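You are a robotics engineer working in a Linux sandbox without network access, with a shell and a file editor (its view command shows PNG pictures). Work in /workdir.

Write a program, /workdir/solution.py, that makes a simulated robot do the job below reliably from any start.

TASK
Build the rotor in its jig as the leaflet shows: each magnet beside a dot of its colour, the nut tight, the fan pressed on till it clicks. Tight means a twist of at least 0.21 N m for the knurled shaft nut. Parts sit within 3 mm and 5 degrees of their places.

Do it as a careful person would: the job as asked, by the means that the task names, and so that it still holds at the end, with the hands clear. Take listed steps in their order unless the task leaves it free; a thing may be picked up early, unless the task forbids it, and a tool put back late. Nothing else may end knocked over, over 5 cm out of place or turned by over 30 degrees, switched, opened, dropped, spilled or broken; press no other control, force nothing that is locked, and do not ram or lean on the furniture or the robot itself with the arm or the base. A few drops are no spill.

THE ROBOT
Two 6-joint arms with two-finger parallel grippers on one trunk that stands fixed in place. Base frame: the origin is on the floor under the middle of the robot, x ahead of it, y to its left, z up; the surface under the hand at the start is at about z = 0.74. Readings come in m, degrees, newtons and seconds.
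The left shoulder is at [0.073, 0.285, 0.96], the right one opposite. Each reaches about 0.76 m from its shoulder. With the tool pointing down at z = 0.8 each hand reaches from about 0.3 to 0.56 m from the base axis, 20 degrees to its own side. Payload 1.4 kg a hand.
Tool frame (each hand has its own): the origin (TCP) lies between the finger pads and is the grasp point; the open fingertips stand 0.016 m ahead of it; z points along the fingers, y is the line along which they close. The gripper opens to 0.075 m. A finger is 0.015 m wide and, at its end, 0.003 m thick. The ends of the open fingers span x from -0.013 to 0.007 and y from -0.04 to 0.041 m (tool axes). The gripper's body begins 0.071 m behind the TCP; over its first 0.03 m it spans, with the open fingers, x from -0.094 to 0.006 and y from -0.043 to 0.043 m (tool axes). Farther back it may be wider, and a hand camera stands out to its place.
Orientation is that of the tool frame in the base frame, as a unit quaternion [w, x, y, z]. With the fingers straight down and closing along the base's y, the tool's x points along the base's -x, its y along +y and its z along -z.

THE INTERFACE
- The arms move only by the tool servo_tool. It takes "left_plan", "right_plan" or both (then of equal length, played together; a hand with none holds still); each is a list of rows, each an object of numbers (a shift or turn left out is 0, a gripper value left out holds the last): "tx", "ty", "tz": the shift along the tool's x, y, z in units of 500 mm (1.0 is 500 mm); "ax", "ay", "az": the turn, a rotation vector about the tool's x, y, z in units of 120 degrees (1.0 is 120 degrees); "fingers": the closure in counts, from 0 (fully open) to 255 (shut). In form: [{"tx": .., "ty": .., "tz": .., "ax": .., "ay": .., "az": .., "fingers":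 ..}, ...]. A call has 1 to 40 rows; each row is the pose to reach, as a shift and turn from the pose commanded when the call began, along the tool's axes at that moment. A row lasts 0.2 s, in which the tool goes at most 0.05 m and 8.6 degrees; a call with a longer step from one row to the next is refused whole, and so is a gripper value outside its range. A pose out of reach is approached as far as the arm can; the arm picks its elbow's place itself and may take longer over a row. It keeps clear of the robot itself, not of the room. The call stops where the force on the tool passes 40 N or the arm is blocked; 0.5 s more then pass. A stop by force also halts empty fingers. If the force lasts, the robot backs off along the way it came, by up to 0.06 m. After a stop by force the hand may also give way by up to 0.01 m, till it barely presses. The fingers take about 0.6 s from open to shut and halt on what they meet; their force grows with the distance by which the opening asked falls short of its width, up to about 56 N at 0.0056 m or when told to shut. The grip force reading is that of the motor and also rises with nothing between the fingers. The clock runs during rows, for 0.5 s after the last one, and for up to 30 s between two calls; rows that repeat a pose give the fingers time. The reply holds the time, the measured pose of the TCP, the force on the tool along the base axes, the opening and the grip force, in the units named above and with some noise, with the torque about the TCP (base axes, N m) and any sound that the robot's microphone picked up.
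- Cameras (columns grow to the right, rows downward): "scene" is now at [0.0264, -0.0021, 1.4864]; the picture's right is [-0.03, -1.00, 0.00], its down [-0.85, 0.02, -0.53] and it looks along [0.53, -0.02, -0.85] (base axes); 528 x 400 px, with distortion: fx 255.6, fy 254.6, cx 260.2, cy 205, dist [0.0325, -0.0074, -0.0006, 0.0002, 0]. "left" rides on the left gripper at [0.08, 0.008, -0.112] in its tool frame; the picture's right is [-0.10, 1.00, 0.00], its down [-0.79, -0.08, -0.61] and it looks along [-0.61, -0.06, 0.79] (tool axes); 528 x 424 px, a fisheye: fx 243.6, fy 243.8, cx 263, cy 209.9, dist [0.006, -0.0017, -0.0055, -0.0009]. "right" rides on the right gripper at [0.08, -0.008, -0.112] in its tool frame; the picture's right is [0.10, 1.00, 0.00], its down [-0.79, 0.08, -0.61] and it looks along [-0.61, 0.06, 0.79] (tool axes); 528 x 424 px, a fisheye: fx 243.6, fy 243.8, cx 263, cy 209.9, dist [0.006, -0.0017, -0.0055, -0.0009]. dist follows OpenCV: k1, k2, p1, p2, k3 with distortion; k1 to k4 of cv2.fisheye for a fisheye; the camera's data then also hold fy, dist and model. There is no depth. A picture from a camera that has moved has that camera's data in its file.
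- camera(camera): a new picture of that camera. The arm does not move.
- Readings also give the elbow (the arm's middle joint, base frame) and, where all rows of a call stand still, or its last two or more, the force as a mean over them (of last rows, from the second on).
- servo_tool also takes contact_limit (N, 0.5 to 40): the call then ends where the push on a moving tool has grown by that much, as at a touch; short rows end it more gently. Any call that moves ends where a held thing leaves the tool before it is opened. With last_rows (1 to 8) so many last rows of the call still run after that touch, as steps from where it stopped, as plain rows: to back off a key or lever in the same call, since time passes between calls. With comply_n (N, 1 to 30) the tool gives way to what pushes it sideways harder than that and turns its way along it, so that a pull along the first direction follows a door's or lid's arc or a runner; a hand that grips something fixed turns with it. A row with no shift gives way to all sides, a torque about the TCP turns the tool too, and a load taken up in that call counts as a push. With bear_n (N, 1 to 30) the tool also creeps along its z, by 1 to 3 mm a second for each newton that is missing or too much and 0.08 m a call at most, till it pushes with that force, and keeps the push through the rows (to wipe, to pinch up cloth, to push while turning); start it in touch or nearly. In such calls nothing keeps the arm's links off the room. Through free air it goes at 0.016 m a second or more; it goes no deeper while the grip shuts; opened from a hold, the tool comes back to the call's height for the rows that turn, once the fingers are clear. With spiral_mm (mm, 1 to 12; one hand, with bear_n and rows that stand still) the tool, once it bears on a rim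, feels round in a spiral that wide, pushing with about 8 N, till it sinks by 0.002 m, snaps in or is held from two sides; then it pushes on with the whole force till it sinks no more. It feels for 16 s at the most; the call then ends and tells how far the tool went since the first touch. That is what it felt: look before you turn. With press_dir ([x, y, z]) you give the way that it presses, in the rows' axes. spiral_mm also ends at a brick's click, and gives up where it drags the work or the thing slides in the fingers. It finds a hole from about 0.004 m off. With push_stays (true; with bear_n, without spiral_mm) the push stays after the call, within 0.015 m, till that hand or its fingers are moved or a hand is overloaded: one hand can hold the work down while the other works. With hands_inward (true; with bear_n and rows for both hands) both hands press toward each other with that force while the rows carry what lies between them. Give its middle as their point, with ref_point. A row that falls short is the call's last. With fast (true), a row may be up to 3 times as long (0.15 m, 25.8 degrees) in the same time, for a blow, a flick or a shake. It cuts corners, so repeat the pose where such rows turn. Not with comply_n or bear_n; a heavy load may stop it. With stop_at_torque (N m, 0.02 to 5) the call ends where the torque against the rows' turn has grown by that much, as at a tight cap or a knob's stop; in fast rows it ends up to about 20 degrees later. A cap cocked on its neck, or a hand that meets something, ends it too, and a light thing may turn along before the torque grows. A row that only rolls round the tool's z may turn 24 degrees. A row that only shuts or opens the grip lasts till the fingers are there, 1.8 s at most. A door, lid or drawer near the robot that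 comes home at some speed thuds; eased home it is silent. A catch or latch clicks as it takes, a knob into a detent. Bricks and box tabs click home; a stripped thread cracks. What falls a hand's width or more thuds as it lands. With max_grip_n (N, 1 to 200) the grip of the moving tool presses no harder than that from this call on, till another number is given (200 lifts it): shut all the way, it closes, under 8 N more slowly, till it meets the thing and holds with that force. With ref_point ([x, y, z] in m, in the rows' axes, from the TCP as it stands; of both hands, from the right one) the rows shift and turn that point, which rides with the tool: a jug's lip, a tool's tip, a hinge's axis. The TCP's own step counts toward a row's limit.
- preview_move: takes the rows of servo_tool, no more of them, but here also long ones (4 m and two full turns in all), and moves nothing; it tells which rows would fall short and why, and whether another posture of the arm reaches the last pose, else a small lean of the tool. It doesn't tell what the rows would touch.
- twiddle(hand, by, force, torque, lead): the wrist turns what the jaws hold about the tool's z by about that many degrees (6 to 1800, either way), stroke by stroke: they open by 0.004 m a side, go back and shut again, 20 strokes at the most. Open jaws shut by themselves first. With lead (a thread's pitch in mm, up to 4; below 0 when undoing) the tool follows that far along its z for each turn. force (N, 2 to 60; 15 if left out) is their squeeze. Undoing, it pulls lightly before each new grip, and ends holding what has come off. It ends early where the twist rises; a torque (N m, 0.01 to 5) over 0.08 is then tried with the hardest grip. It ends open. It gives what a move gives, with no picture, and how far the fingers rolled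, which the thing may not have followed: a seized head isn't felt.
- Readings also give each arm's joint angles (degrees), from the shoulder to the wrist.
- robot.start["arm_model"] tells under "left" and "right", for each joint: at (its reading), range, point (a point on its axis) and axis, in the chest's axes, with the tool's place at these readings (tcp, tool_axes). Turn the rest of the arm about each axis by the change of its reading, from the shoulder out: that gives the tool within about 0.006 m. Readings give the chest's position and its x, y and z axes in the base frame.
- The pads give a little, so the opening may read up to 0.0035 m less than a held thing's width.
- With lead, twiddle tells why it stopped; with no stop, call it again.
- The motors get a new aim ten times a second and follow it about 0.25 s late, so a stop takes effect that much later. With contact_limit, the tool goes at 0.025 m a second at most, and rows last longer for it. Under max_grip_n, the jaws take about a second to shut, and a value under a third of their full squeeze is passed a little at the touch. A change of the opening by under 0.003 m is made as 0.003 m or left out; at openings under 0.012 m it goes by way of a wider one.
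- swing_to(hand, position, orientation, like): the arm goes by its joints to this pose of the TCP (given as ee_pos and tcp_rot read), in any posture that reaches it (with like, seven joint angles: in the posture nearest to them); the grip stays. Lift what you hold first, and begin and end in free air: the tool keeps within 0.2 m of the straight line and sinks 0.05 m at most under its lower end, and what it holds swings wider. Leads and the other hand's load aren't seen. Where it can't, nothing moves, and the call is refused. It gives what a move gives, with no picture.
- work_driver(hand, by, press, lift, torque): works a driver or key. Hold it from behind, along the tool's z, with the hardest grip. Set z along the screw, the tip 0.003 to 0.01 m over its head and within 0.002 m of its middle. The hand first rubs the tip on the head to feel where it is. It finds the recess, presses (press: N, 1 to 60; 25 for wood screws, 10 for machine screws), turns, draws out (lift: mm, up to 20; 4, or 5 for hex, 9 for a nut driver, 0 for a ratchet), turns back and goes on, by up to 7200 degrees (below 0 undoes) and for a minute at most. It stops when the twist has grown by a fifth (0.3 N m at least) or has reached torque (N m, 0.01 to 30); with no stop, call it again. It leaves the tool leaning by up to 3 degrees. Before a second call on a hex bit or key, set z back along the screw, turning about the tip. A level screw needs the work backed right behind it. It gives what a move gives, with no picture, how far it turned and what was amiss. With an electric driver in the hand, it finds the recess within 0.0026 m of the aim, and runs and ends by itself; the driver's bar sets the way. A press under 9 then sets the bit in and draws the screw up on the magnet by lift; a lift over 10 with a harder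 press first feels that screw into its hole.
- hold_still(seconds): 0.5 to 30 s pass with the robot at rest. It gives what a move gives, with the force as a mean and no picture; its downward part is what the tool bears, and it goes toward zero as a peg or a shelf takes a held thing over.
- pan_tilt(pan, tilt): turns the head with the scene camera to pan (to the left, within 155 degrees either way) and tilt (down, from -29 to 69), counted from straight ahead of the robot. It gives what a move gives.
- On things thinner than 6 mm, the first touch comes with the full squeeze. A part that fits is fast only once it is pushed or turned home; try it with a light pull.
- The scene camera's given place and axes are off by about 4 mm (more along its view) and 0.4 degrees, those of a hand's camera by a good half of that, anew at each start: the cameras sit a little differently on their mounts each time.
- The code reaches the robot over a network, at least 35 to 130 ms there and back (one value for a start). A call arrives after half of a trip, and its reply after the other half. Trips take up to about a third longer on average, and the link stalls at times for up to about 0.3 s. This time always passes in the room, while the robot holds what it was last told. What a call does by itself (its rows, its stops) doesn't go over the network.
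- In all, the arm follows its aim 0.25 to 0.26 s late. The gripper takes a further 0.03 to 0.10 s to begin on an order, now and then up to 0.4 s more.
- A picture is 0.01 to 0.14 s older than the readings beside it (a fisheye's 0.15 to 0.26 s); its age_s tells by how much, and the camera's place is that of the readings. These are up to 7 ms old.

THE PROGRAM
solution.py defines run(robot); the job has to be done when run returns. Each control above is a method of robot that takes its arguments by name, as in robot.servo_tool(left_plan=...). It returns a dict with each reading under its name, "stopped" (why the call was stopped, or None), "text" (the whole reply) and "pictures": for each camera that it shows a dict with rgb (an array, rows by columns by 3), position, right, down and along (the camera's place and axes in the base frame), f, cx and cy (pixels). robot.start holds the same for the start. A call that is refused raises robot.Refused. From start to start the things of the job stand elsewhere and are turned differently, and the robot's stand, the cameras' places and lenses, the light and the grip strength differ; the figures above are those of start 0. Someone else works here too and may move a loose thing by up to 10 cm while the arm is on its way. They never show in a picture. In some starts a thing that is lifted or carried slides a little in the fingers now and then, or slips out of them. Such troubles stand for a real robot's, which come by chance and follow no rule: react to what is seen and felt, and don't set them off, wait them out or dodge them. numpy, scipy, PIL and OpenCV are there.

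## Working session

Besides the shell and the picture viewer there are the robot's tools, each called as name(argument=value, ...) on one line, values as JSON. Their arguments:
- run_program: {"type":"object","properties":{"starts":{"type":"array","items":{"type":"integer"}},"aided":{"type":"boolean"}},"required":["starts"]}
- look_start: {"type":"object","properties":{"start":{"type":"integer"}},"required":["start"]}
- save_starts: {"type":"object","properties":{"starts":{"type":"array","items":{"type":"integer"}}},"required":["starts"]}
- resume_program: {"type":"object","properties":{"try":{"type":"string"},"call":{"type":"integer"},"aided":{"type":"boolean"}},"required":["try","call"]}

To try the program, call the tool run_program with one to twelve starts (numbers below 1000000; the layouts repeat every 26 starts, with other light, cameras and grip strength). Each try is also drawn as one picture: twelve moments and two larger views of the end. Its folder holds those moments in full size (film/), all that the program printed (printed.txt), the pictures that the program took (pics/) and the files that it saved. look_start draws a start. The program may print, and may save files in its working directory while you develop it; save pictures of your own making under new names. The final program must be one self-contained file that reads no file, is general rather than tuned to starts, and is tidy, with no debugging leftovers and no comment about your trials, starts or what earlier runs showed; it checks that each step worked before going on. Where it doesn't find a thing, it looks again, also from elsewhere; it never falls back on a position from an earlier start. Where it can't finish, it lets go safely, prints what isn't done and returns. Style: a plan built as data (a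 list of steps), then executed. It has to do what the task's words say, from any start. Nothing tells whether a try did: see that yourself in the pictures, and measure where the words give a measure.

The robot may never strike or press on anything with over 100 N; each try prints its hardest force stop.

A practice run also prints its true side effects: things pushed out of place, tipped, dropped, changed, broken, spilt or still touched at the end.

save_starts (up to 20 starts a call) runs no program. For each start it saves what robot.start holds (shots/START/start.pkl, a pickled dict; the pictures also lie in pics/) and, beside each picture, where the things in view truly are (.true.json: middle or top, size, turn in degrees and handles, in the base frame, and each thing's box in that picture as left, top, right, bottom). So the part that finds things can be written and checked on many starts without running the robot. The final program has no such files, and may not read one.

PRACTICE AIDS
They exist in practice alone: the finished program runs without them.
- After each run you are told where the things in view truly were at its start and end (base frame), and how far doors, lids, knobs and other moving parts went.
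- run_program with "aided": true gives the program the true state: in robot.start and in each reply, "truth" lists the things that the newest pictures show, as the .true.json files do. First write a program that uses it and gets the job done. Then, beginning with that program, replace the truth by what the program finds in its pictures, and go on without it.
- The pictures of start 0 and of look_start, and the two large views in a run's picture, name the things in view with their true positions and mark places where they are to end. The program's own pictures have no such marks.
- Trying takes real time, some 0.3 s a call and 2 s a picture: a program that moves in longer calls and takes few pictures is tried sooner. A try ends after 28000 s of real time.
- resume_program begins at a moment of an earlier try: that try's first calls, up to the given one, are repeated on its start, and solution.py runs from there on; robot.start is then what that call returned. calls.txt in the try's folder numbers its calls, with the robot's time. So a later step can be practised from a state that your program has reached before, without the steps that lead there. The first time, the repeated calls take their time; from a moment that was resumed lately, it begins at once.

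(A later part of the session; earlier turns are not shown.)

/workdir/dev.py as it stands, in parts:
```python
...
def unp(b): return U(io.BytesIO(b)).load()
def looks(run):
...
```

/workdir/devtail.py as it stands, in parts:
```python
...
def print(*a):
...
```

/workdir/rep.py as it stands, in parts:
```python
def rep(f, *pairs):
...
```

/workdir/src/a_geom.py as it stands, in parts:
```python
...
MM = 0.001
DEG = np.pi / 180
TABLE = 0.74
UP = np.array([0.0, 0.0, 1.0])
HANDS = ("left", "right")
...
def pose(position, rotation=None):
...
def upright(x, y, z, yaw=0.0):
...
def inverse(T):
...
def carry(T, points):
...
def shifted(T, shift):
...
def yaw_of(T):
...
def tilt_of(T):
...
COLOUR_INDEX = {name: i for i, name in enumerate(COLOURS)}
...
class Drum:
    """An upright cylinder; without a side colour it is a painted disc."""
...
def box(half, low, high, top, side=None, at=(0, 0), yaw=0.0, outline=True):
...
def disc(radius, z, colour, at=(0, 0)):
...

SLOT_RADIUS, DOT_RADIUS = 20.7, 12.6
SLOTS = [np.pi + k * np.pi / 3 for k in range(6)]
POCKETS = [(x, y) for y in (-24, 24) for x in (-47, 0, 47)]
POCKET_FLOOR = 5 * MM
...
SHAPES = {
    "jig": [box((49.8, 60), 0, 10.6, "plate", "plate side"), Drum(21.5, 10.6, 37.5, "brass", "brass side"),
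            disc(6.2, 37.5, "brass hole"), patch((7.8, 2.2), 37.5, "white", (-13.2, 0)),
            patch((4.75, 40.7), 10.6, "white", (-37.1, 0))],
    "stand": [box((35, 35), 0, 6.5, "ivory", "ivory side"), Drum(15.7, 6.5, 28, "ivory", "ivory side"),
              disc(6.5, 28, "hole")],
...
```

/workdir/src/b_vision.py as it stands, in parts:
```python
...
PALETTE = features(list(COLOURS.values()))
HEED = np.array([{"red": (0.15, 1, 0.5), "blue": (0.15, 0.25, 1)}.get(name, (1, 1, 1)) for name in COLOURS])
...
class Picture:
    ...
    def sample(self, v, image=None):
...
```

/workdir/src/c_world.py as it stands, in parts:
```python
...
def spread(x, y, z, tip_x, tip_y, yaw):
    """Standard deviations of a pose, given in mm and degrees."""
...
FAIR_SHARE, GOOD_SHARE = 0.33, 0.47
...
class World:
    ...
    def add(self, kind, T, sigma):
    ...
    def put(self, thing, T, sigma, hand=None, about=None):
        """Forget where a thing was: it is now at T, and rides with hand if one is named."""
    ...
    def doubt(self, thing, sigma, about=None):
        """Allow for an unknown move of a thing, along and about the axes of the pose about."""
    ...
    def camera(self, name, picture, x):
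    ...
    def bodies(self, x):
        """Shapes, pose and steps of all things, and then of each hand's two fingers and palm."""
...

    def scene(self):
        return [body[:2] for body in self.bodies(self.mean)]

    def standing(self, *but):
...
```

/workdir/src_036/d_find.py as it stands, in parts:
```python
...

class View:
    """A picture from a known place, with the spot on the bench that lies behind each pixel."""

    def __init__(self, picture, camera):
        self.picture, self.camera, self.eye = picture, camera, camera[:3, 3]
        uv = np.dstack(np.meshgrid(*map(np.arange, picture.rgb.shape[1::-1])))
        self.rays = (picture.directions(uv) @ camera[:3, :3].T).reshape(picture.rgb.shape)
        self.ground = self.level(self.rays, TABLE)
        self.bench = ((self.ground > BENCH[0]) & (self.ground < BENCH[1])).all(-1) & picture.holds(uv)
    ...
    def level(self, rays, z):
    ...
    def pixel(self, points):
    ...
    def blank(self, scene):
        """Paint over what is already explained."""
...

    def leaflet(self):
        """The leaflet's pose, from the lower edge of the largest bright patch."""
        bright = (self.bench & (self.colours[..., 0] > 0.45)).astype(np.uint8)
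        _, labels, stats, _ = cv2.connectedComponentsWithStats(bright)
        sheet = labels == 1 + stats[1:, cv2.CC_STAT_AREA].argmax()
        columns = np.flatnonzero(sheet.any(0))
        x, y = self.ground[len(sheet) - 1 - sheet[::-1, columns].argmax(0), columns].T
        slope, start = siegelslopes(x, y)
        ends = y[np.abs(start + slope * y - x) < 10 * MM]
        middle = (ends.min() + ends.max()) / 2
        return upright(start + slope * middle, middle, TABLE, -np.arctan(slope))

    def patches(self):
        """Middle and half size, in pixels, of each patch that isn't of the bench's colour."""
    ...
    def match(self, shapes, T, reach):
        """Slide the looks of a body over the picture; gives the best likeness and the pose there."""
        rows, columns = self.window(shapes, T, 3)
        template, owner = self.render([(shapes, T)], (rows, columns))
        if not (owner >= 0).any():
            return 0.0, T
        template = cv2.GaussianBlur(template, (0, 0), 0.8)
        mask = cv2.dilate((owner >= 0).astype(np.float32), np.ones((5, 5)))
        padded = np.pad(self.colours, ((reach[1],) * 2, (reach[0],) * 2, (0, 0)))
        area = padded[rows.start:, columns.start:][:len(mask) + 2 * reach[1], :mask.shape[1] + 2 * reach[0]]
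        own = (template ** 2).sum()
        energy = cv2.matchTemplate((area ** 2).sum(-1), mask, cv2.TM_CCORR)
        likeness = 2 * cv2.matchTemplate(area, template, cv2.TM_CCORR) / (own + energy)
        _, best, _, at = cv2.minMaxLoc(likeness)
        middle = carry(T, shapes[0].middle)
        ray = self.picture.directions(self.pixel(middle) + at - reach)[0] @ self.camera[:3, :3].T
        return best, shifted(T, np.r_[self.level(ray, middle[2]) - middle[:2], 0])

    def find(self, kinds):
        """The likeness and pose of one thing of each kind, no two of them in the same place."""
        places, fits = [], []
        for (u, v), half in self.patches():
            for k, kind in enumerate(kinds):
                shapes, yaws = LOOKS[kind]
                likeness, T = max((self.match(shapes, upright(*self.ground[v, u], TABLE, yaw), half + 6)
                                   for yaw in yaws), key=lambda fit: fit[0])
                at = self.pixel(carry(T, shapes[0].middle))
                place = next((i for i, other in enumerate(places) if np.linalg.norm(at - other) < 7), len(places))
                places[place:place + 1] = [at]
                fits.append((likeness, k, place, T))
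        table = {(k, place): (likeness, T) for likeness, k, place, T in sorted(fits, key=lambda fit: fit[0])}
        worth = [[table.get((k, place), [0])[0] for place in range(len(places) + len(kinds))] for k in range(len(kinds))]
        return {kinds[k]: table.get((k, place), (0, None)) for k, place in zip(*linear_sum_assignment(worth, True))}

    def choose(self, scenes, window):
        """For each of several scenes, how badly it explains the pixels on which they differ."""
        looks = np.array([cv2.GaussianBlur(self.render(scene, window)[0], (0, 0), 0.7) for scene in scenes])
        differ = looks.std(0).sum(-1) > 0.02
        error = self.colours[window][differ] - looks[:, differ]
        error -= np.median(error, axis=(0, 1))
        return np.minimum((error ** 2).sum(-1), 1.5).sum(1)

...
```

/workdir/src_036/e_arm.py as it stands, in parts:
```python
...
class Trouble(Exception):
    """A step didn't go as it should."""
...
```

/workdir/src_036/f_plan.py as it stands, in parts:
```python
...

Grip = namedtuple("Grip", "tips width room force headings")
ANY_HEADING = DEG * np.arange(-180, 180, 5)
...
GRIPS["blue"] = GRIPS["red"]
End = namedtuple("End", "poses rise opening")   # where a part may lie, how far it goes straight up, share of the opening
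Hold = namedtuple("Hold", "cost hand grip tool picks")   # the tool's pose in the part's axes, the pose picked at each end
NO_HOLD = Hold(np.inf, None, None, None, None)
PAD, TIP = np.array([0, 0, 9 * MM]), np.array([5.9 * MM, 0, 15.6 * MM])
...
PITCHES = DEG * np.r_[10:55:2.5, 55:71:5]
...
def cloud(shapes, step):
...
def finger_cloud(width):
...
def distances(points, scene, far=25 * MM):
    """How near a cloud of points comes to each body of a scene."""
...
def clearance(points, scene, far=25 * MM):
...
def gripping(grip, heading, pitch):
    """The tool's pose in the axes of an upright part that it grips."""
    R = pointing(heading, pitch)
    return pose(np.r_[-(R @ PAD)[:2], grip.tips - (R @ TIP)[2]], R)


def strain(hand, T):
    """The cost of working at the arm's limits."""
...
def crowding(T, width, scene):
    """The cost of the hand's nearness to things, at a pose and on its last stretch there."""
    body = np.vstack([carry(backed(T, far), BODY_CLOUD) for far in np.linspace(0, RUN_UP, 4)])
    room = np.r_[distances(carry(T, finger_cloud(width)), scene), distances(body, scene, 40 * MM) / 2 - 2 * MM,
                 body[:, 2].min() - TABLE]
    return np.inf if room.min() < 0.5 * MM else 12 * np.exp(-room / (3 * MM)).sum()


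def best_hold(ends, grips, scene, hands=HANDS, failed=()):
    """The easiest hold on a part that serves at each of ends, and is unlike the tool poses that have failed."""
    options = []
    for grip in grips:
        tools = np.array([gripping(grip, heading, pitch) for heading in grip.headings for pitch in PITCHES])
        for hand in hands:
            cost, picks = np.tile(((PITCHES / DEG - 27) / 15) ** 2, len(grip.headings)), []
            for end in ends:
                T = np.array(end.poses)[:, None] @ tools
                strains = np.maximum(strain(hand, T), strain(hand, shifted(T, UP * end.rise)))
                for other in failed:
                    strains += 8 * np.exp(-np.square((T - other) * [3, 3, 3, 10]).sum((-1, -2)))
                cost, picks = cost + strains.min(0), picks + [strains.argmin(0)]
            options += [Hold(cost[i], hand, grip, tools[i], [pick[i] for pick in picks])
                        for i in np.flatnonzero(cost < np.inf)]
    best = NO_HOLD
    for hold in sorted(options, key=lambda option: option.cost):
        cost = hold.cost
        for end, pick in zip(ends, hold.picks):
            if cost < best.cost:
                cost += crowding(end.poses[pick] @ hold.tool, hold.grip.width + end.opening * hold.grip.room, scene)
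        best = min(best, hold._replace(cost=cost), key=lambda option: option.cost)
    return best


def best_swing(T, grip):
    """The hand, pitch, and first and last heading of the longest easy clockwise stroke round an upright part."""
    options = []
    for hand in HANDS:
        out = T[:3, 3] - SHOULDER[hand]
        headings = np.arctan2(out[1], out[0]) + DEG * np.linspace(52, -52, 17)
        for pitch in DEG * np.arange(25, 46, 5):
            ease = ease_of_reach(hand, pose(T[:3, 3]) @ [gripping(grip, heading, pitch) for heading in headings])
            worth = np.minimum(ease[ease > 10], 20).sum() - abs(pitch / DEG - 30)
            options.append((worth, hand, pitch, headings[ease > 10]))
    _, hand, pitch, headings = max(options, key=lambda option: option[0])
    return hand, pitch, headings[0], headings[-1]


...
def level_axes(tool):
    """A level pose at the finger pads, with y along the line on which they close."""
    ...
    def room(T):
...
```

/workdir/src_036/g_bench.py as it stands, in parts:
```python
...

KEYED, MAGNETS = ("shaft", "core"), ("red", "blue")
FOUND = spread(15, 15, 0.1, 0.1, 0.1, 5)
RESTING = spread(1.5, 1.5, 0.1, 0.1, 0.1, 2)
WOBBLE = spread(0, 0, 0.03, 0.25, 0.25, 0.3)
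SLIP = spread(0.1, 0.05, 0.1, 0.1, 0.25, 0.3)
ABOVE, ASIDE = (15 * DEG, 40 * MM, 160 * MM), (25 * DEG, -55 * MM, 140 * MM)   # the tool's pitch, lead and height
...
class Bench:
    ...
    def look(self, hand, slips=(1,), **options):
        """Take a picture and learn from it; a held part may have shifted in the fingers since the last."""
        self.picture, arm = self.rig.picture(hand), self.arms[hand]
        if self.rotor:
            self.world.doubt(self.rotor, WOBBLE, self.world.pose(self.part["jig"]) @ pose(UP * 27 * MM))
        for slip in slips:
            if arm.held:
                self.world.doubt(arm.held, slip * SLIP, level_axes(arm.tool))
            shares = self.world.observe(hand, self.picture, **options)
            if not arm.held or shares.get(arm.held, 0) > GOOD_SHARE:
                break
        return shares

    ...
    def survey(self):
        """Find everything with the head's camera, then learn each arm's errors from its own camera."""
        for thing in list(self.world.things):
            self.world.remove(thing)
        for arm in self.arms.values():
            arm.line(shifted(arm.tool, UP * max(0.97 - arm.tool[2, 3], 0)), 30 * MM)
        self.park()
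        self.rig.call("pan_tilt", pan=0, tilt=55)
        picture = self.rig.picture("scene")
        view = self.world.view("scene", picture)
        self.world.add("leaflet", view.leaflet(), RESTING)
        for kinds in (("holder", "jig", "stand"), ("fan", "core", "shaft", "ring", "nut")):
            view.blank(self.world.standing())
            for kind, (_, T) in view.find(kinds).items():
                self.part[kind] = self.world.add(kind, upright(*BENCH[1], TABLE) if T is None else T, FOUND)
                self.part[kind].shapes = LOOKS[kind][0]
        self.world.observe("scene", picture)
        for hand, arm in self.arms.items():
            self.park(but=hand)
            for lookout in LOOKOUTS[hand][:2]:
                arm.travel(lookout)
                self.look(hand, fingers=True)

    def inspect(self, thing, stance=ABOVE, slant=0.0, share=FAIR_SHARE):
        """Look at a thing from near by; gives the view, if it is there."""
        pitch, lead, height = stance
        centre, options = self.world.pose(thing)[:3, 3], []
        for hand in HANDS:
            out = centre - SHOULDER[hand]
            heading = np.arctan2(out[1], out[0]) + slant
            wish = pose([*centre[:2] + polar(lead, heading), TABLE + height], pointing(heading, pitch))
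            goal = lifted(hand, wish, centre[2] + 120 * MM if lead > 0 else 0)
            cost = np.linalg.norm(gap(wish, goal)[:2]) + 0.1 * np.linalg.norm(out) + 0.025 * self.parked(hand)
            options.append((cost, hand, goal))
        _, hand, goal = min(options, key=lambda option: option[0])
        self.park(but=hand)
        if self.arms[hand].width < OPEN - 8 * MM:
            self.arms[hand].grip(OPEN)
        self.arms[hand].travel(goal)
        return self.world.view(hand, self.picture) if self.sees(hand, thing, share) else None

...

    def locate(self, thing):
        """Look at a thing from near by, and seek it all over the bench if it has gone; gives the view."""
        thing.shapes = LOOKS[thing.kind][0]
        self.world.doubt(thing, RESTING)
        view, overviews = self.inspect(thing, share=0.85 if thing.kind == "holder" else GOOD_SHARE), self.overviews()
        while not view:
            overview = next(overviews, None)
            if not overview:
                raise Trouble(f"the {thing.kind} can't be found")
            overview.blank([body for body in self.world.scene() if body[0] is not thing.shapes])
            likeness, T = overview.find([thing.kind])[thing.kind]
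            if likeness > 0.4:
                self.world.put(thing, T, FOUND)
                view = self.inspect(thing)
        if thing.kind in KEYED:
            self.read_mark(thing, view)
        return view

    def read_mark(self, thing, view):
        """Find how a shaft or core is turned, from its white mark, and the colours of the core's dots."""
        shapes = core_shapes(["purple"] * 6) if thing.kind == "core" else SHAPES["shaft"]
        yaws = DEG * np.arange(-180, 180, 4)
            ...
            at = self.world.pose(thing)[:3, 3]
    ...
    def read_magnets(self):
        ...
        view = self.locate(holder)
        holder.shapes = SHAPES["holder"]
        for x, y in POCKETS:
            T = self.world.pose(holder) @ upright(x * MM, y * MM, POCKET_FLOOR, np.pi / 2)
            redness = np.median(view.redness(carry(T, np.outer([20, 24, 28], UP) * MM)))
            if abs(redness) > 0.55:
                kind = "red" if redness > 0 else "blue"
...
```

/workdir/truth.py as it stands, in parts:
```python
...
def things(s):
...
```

View /workdir/v/a.png

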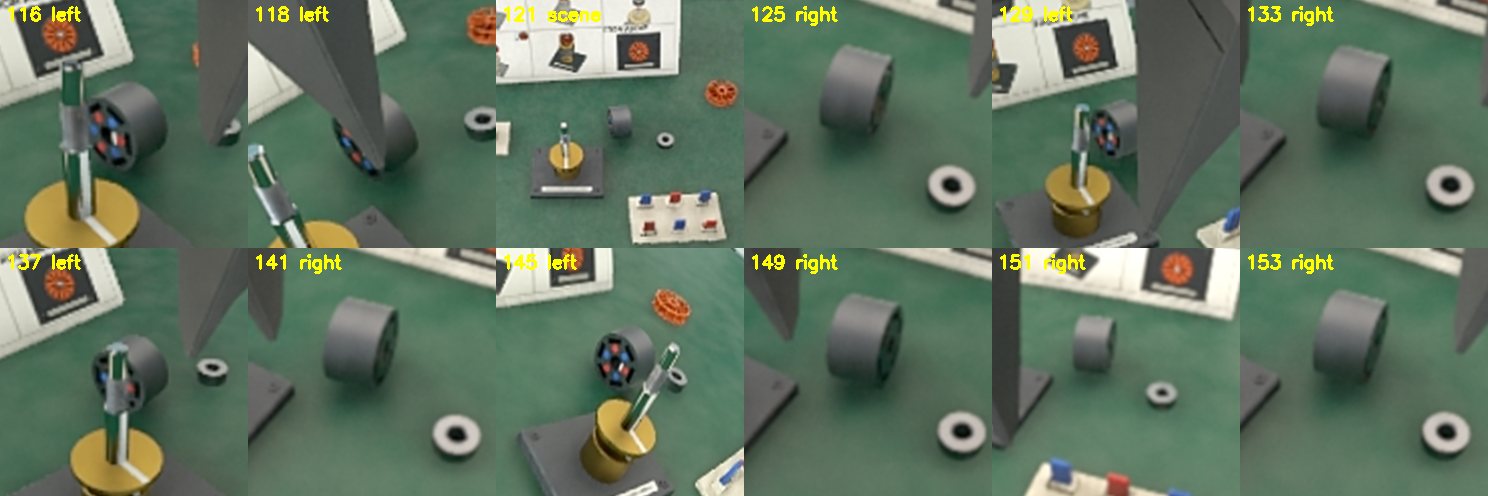

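```bash
cd /workdir && python3 - <<'EOF'
from rep import rep
# ---- world
rep('c_world.py',
'''    def scene(self):
        return [body[:2] for body in self.bodies(self.mean)]
''','''    def scene(self, *but):
        left_out = [self.things.index(thing) for thing in but]
        return [body[:2] for k, body in enumerate(self.bodies(self.mean)) if k not in left_out]
''')
# ---- finding
s=open('src/d_find.py').read()
a=s.index('BENCH = '); b=s.index('class View:')
s=s[:a]+'''def lying(foot, height, tip, roll=0):
    """The pose of a toppled part whose foot points along x, from mm and degrees."""
    return pose(np.array([foot, 0, height]) * MM, Rotation.from_euler("YZ", [-tip, roll], degrees=True).as_matrix())


BENCH = np.array([[0.22, -0.58], [0.92, 0.58]])
STANDING, FLAT, ON_EDGE, ON_RIM = np.eye(4), lying(16, 2.5, 90), lying(16, 8, 90, 90), lying(16, 28, 90)
ON_TIP, ON_STUB = lying(55, 35.9, 106), lying(48, 4.8, 57)
HALF_TURN, FULL_TURN = DEG * np.arange(-90, 90, 15), DEG * np.arange(-180, 180, 15)
Look = namedtuple("Look", "shapes lie yaws", defaults=[STANDING, [0]])
LOOKS = {   # the ways in which a thing may stand or lie
    **{kind: [Look(SHAPES[kind])] for kind in ("jig", "stand", "fan", "ring", "nut")},
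    **{colour: [Look(SHAPES[colour], lie, HALF_TURN) for lie in (STANDING, FLAT, ON_EDGE)] for colour in MAGNETS},
    "shaft": [Look(SHAPES["shaft"][:-1]), *(Look(SHAPES["shaft"][:-1], lie, FULL_TURN) for lie in (ON_TIP, ON_STUB))],
    "core": [Look([Drum(28, 0, 32, "iron", "iron side"), disc(24, 32, "plate"), disc(17, 32.1, "iron"), disc(6.4, 32.2, "hole")]),
             Look([Drum(28, 0, 32, "iron side", "iron"), Drum(27.9, -0.1, 0, "iron side", "iron side", outline=False),
                   Drum(16, 32, 32.1, "purple", outline=False)], ON_RIM, FULL_TURN)],
    "holder": [Look(SHAPES["holder"] + [box((8, 2.5), 15, 37, "purple", "purple", at, outline=False) for at in POCKETS],
                    yaws=DEG * np.arange(-174, 1, 6))],
}
Fit = namedtuple("Fit", "likeness pose shapes")
NO_FIT = Fit(0.0, None, None)


'''+s[b:]
a=s.index('    def find(self, kinds):'); b=s.index('    def choose(')
s=s[:a]+'''    def find(self, looks):
        """The best fit of each of several kinds of thing, given with their looks; no two are in the same place."""
        kinds, places, fits = list(looks), [], []
        for (u, v), half in self.patches():
            for kind in kinds:
                fit = max((self.match(look.shapes, upright(*self.ground[v, u], TABLE, yaw) @ look.lie, half + 6)
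                           for look in looks[kind] for yaw in look.yaws), key=lambda fit: fit.likeness)
                at = self.pixel(carry(fit.pose, fit.shapes[0].middle))
                place = next((i for i, other in enumerate(places) if np.linalg.norm(at - other) < 7), len(places))
                places[place:place + 1] = [at]
                fits.append((kind, place, fit))
        table = {(kind, place): fit for kind, place, fit in sorted(fits, key=lambda entry: entry[2].likeness)}
        worth = [[table.get((kind, place), NO_FIT).likeness for place in range(len(places) + len(kinds))] for kind in kinds]
        return {kind: table.get((kind, place), NO_FIT) for kind, place in zip(kinds, linear_sum_assignment(worth, True)[1])}

'''+s[b:]
open('src/d_find.py','w').write(s)
rep('d_find.py',
'''gives the best likeness and the pose there."""''','''gives the best fit."""''',
'            return 0.0, T\n','            return Fit(0.0, T, shapes)\n',
'return best, shifted(T, np.r_[self.level(ray, middle[2]) - middle[:2], 0])','return Fit(best, shifted(T, np.r_[self.level(ray, middle[2]) - middle[:2], 0]), shapes)',
'''    def leaflet(self):
''','''    def keep(self, colour):
        """Paint over all but what has the hue of a colour."""
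        own, heed = PALETTE[COLOUR_INDEX[colour]] - PALETTE[0], HEED[COLOUR_INDEX[colour]] * [0, 1, 1]
        alike = np.linalg.norm((self.colours - own) * heed, axis=-1, keepdims=True) < 0.45 * np.linalg.norm(own * heed)
        self.colours = alike * own

    def leaflet(self):
''')
rep('a_geom.py','''SLOT_RADIUS, DOT_RADIUS = 20.7, 12.6
''','''KEYED, MAGNETS = ("shaft", "core"), ("red", "blue")
SLOT_RADIUS, DOT_RADIUS = 20.7, 12.6
''')
# ---- planning
s=open('src/f_plan.py').read()
a=s.index('Grip = namedtuple'); b=s.index('End = namedtuple')
s=s[:a]+'''Grip = namedtuple("Grip", "tips width room force headings frame")
ANY_HEADING, ALONG, ACROSS = DEG * np.arange(-180, 180, 5), (0, np.pi), (np.pi / 2, -np.pi / 2)


def grip_on(lie, x, tips, width, room, force, headings):
    """A grip on a part that lies so: where along it, the fingertips' height, its width, extra opening, squeeze in N."""
    return Grip(tips * MM, width * MM, room * MM, force, headings, inverse(lie) @ pose([x * MM, 0, 0]))


GRIPS = {
    "shaft": [grip_on(STANDING, 0, 80, 12, 24, 45, ANY_HEADING),
              grip_on(ON_TIP, -24, 4, 12, 20, 200, ALONG), grip_on(ON_STUB, -21, 40, 12, 20, 200, ALONG)],
    "core": [grip_on(STANDING, 0, 12, 56, 19, 50, ANY_HEADING),
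             grip_on(ON_RIM, -5, 19, 56, 19, 200, ALONG), grip_on(ON_RIM, 0, 20, 32, 20, 200, ACROSS)],
    "ring": [grip_on(STANDING, 0, 5.5, 28, 18, 40, ANY_HEADING)],
    "nut": [grip_on(STANDING, 0, 4, 28, 16, 40, ANY_HEADING)],
    "fan": [grip_on(STANDING, 0, 3, 54, 18, 35, ANY_HEADING)],
    **dict.fromkeys(MAGNETS, [
        grip_on(STANDING, 0, 20, 16, 12, 50, ALONG), grip_on(STANDING, 0, 20, 5, 14, 50, ACROSS),
        *(grip_on(FLAT, x, 0.8, 16, 12, 50, ALONG) for x in (-9.5, 9.5)), grip_on(FLAT, 0, 0.8, 32, 12, 50, ACROSS),
        *(grip_on(ON_EDGE, x, 3, 5, 14, 50, ALONG) for x in (-8, 8)), grip_on(ON_EDGE, 0, 5, 32, 12, 50, ACROSS)]),
}
'''+s[b:]
a=s.index('def best_hold('); b=s.index('def best_swing(')
s=s[:a]+'''def best_hold(ends, grips, scene, hands=HANDS, failed=()):
    """The easiest hold on a part that serves at each of ends, and is unlike the tool poses that have failed."""
    options = []
    for grip in [grip for grip in grips if tilt_of(ends[0].poses[0] @ grip.frame) < 25 * DEG]:
        tools = np.array([gripping(grip, heading, pitch) for heading in grip.headings for pitch in PITCHES])
        lean = np.tile(((PITCHES / DEG - 27) / 15) ** 2, len(grip.headings))
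        for hand in hands:
            strains = []
            for end in ends:
                T = np.array(end.poses)[:, None] @ tools
                strains.append(np.maximum(strain(hand, T), strain(hand, shifted(T, UP * end.rise)))
                               + sum(8 * np.exp(-np.square((T - other) * [3, 3, 3, 10]).sum((-1, -2))) for other in failed))
            least = lean + sum(each.min(0) for each in strains)
            options += [(least[i], hand, grip, tools[i], [each[:, i] - each[:, i].min() for each in strains])
                        for i in np.flatnonzero(least < np.inf)]
    best = NO_HOLD
    for cost, hand, grip, tool, extras in sorted(options, key=lambda option: option[0]):
        picks = []
        for end, extra in zip(ends, extras):
            more, pick = np.inf, 0
            for k in np.argsort(extra)[:8]:
                if extra[k] < min(more, best.cost - cost):
                    crowd = crowding(end.poses[k] @ tool, grip.width + end.opening * grip.room, scene)
                    more, pick = min((more, pick), (extra[k] + crowd, k))
            cost, picks = cost + more, picks + [pick]
            if cost >= best.cost:
                break
        else:
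            best = Hold(cost, hand, grip, tool, picks)
    return best


'''+s[b:]
open('src/f_plan.py','w').write(s)
rep('f_plan.py',
'''in the axes of an upright part that it grips."""''','''in the axes of a part that it grips."""''',
'    return pose(np.r_[-(R @ PAD)[:2], grip.tips - (R @ TIP)[2]], R)','    return grip.frame @ pose(np.r_[-(R @ PAD)[:2], grip.tips - (R @ TIP)[2]], R)',
'''on its last stretch there."""
''','''on its last stretch there; the fingertips may graze."""
    fingers = carry(T, finger_cloud(width)) + UP * 2 * MM
''',
'''    room = np.r_[distances(carry(T, finger_cloud(width)), scene), distances(body, scene, 40 * MM) / 2 - 2 * MM,
                 body[:, 2].min() - TABLE]
    return np.inf if room.min() < 0.5 * MM else''','''    room = np.r_[distances(fingers, scene), distances(body, scene, 40 * MM) / 2 - 2 * MM, body[:, 2].min() - TABLE]
    return np.inf if room.min() < 0.5 * MM or fingers[:, 2].min() < TABLE else''')
# ---- bench
s=open('src/g_bench.py').read()
a=s.index('    def locate(self, thing):'); b=s.index('    def read_mark(')
s=s[:a]+'''    def toppled(self, thing):
        return tilt_of(self.world.pose(thing)) > 25 * DEG

    def spot(self, thing, view):
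        """Seek a thing in a view, however it may lie; tells whether it was found."""
        if thing.kind in MAGNETS:
            view.blank(self.world.scene(thing, *(self.part[kind] for kind in ("holder", "stand", "jig"))))
            view.keep(thing.kind)
        else:
            view.blank(self.world.scene(thing))
        fit = view.find({thing.kind: LOOKS[thing.kind]})[thing.kind]
        if fit.likeness > 0.4:
            thing.shapes = fit.shapes
            alone = clearance(carry(fit.pose, cloud(fit.shapes, 3 * MM)), self.world.standing(thing)) > 3 * MM
            self.world.put(thing, fit.pose, FOUND if alone else PROPPED, about=pose(carry(fit.pose, fit.shapes[0].middle)))
        return fit.likeness > 0.4

    def examine(self, thing):
        """See from near by and from several sides how a thing lies; gives the last view, if it is there."""
        return (self.spot(thing, self.inspect(thing, share=-1)) and self.inspect(thing, slant=-40 * DEG)
                and self.inspect(thing, slant=40 * DEG, share=GOOD_SHARE))

    def locate(self, thing):
        """Look at a thing from near by, and seek it all over the bench if it has gone; gives the view."""
        if thing.kind in MAGNETS or self.toppled(thing):
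            view = self.examine(thing)
        else:
            thing.shapes = LOOKS[thing.kind][0].shapes
            self.world.doubt(thing, RESTING)
            view = self.inspect(thing, share=0.85 if thing.kind == "holder" else GOOD_SHARE)
        overviews = self.overviews()
        while not view:
            overview = next(overviews, None)
            if not overview:
                raise Trouble(f"the {thing.kind} can't be found")
            view = self.spot(thing, overview) and self.examine(thing)
        if thing.kind in KEYED and not self.toppled(thing):
            self.read_mark(thing, view)
        return view

'''+s[b:]
open('src/g_bench.py','w').write(s)
rep('g_bench.py',
'''KEYED, MAGNETS = ("shaft", "core"), ("red", "blue")
FOUND = spread(15, 15, 0.1, 0.1, 0.1, 5)
''','''FOUND, PROPPED = spread(15, 15, 0.1, 0.1, 0.1, 6), spread(10, 10, 4, 6, 6, 6)
''',
'SLIP = spread(0.1, 0.05, 0.1, 0.1, 0.25, 0.3)','SLIP = spread(0.06, 0.01, 0.08, 0.04, 0.3, 0.3)',
'''                self.world.doubt(arm.held, slip * SLIP, level_axes(arm.tool))
''','''                rolls = arm.held.kind not in MAGNETS
                self.world.doubt(arm.held, slip * SLIP * [1, 1, 1, 1, 1, 1 if rolls else 0.1], level_axes(arm.tool))
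''',
'''            for kind, (_, T) in view.find(kinds).items():
                self.part[kind] = self.world.add(kind, upright(*BENCH[1], TABLE) if T is None else T, FOUND)
                self.part[kind].shapes = LOOKS[kind][0]
''','''            for kind, fit in view.find({kind: LOOKS[kind][:1] for kind in kinds}).items():
                self.part[kind] = self.world.add(kind, fit.pose if fit.likeness else upright(*BENCH[1], TABLE), FOUND)
                self.part[kind].shapes = LOOKS[kind][0].shapes
''',
'''        centre, options = self.world.pose(thing)[:3, 3], []
''','''        centre, options = carry(self.world.pose(thing), thing.shapes[0].middle * self.toppled(thing)), []
''',
'''        holder.shapes = SHAPES["holder"]
        for x, y in POCKETS:
            T = self.world.pose(holder) @ upright(x * MM, y * MM, POCKET_FLOOR, np.pi / 2)
            redness = np.median(view.redness(carry(T, np.outer([20, 24, 28], UP) * MM)))
''','''        seen, holder.shapes = self.world.pose(holder), SHAPES["holder"]
        self.world.put(holder, upright(*seen[:2, 3], TABLE, yaw_of(seen)), spread(0.7, 0.7, 0.1, 0.1, 0.1, 0.7))
        for x, y in POCKETS:
            T = self.world.pose(holder) @ upright(x * MM, y * MM, POCKET_FLOOR, np.pi / 2)
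            redness = np.median(view.redness(carry(T, np.outer([15, 17, 19], UP) * MM)))
''')
EOF
cat > t40.py <<'EOF'
# redness at pockets for two sample heights
from dev import *
import re
A=[]
for run in sorted(glob.glob('runs/036*')):
    L=open(run+'/trace.txt').read().split('\n');ns=[]
    for i,l in enumerate(L):
        if l.startswith('located holder'): ns.append(int(re.match(r' #(\d+)',L[i-1])[1]))
    for n,name,k,pic,b,a in looks(run[5:]):
        if n not in ns: continue
        w=unp(a);v=w.view(name,pic);H=w.pose([t for t in w.things if t.kind=='holder'][0]);H=upright(*H[:2,3],TABLE,yaw_of(H))
        for x,y in POCKETS:
            T=H@upright(x*MM,y*MM,POCKET_FLOOR,np.pi/2)
            A.append([np.median(v.redness(carry(T,np.outer(h,UP)*MM))) for h in ([20,24,28],[15,17,19])]+[int(run[14:]),n])
A=np.array(A)
for name,m in (('red',A[:,0]>.55),('blue',A[:,0]<-.55),('empty',abs(A[:,0])<=.55)): print(name,m.sum(),np.percentile(A[m,0],[0,2,50,98,100]),np.percentile(A[m,1],[0,2,50,98,100]))
print(A[(abs(A[:,0])>.55)!=(abs(A[:,1])>.55)])
EOF
python3 t40.py
```

```text
red 120 [0.79 0.89 1.09 1.29 1.31] [0.58 0.6  0.85 1.19 1.23]
blue 160 [-1.44 -1.37 -0.93 -0.67 -0.59] [-1.17 -1.09 -0.66 -0.44 -0.38]
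empty 254 [-0.02 -0.01  0.15  0.3   0.33] [-0.04 -0.01  0.21  0.36  0.4 ]
[[ -0.73  -0.51  10.   126.  ]
 [ -0.86  -0.51  11.   123.  ]
 [ -0.9   -0.46  11.   123.  ]
 [ -0.89  -0.46  11.   163.  ]
 [ -0.89  -0.51  11.   163.  ]
 [ -0.86  -0.52  11.   183.  ]
 [ -0.81  -0.49  11.   183.  ]
 [ -0.88  -0.49  11.   226.  ]
 [ -0.9   -0.53  11.   264.  ]
 [ -0.85  -0.5   11.   436.  ]
 [ -0.69  -0.55   2.   304.  ]
 [ -0.7   -0.51   6.   112.  ]
 [ -0.66  -0.54   6.   112.  ]
 [ -0.68  -0.54   6.   149.  ]
 [ -0.69  -0.55   6.   185.  ]
 [ -0.59  -0.53   6.   337.  ]
 [ -0.84  -0.5    7.   106.  ]
 [ -0.85  -0.55   7.   146.  ]
 [ -0.85  -0.48   7.   187.  ]
 [ -0.92  -0.51   7.   232.  ]
 [ -0.86  -0.49   7.   232.  ]
 [ -0.75  -0.44   7.   250.  ]
 [ -0.79  -0.49   8.   154.  ]
 [ -0.7   -0.44   8.   188.  ]
 [ -0.76  -0.42   8.   222.  ]
 [ -0.84  -0.48   8.   261.  ]
 [ -0.76  -0.47   9.   111.  ]
 [ -0.84  -0.49   9.   111.  ]
 [ -0.7   -0.38   9.   143.  ]
 [ -0.77  -0.47   9.   143.  ]
 [ -0.82  -0.51   9.   173.  ]
 [ -0.78  -0.42   9.   204.  ]]
```

```bash
cd /workdir && python3 - <<'EOF'
s=open('t40.py').read()
s=s.replace("A.append([np.median(v.redness(carry(T,np.outer(h,UP)*MM))) for h in ([20,24,28],[15,17,19])]+[int(run[14:]),n])",
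"P=carry(T,np.outer([15,17,19],UP)*MM);A.append([np.median(v.redness(carry(T,np.outer([20,24,28],UP)*MM))),*np.median(pic.sample(((P-v.eye)@v.camera[:3,:3])[None],v.colours)[0],0)])")
s=s[:s.index("for name,m in")]+'''for name,m in (('red',A[:,0]>.55),('blue',A[:,0]<-.55),('empty',abs(A[:,0])<=.55)): print(name,m.sum(),*[np.percentile(A[m,i],[0,2,50,98,100]) for i in (1,2,3)])
'''
open('t40.py','w').write(s)
EOF
python3 t40.py
```

```text
red 120 [-0.28 -0.26 -0.08  0.24  0.25] [0.87 0.89 1.21 1.49 1.53] [0.27 0.27 0.4  0.52 0.53]
blue 160 [-0.29 -0.27 -0.09  0.24  0.25] [-0.14 -0.09  0.15  0.27  0.3 ] [-0.69 -0.66 -0.45 -0.3  -0.26]
empty 254 [-0.46 -0.37 -0.03  0.48  0.59] [0.33 0.35 0.44 0.57 0.58] [0.07 0.1  0.15 0.21 0.22]
```

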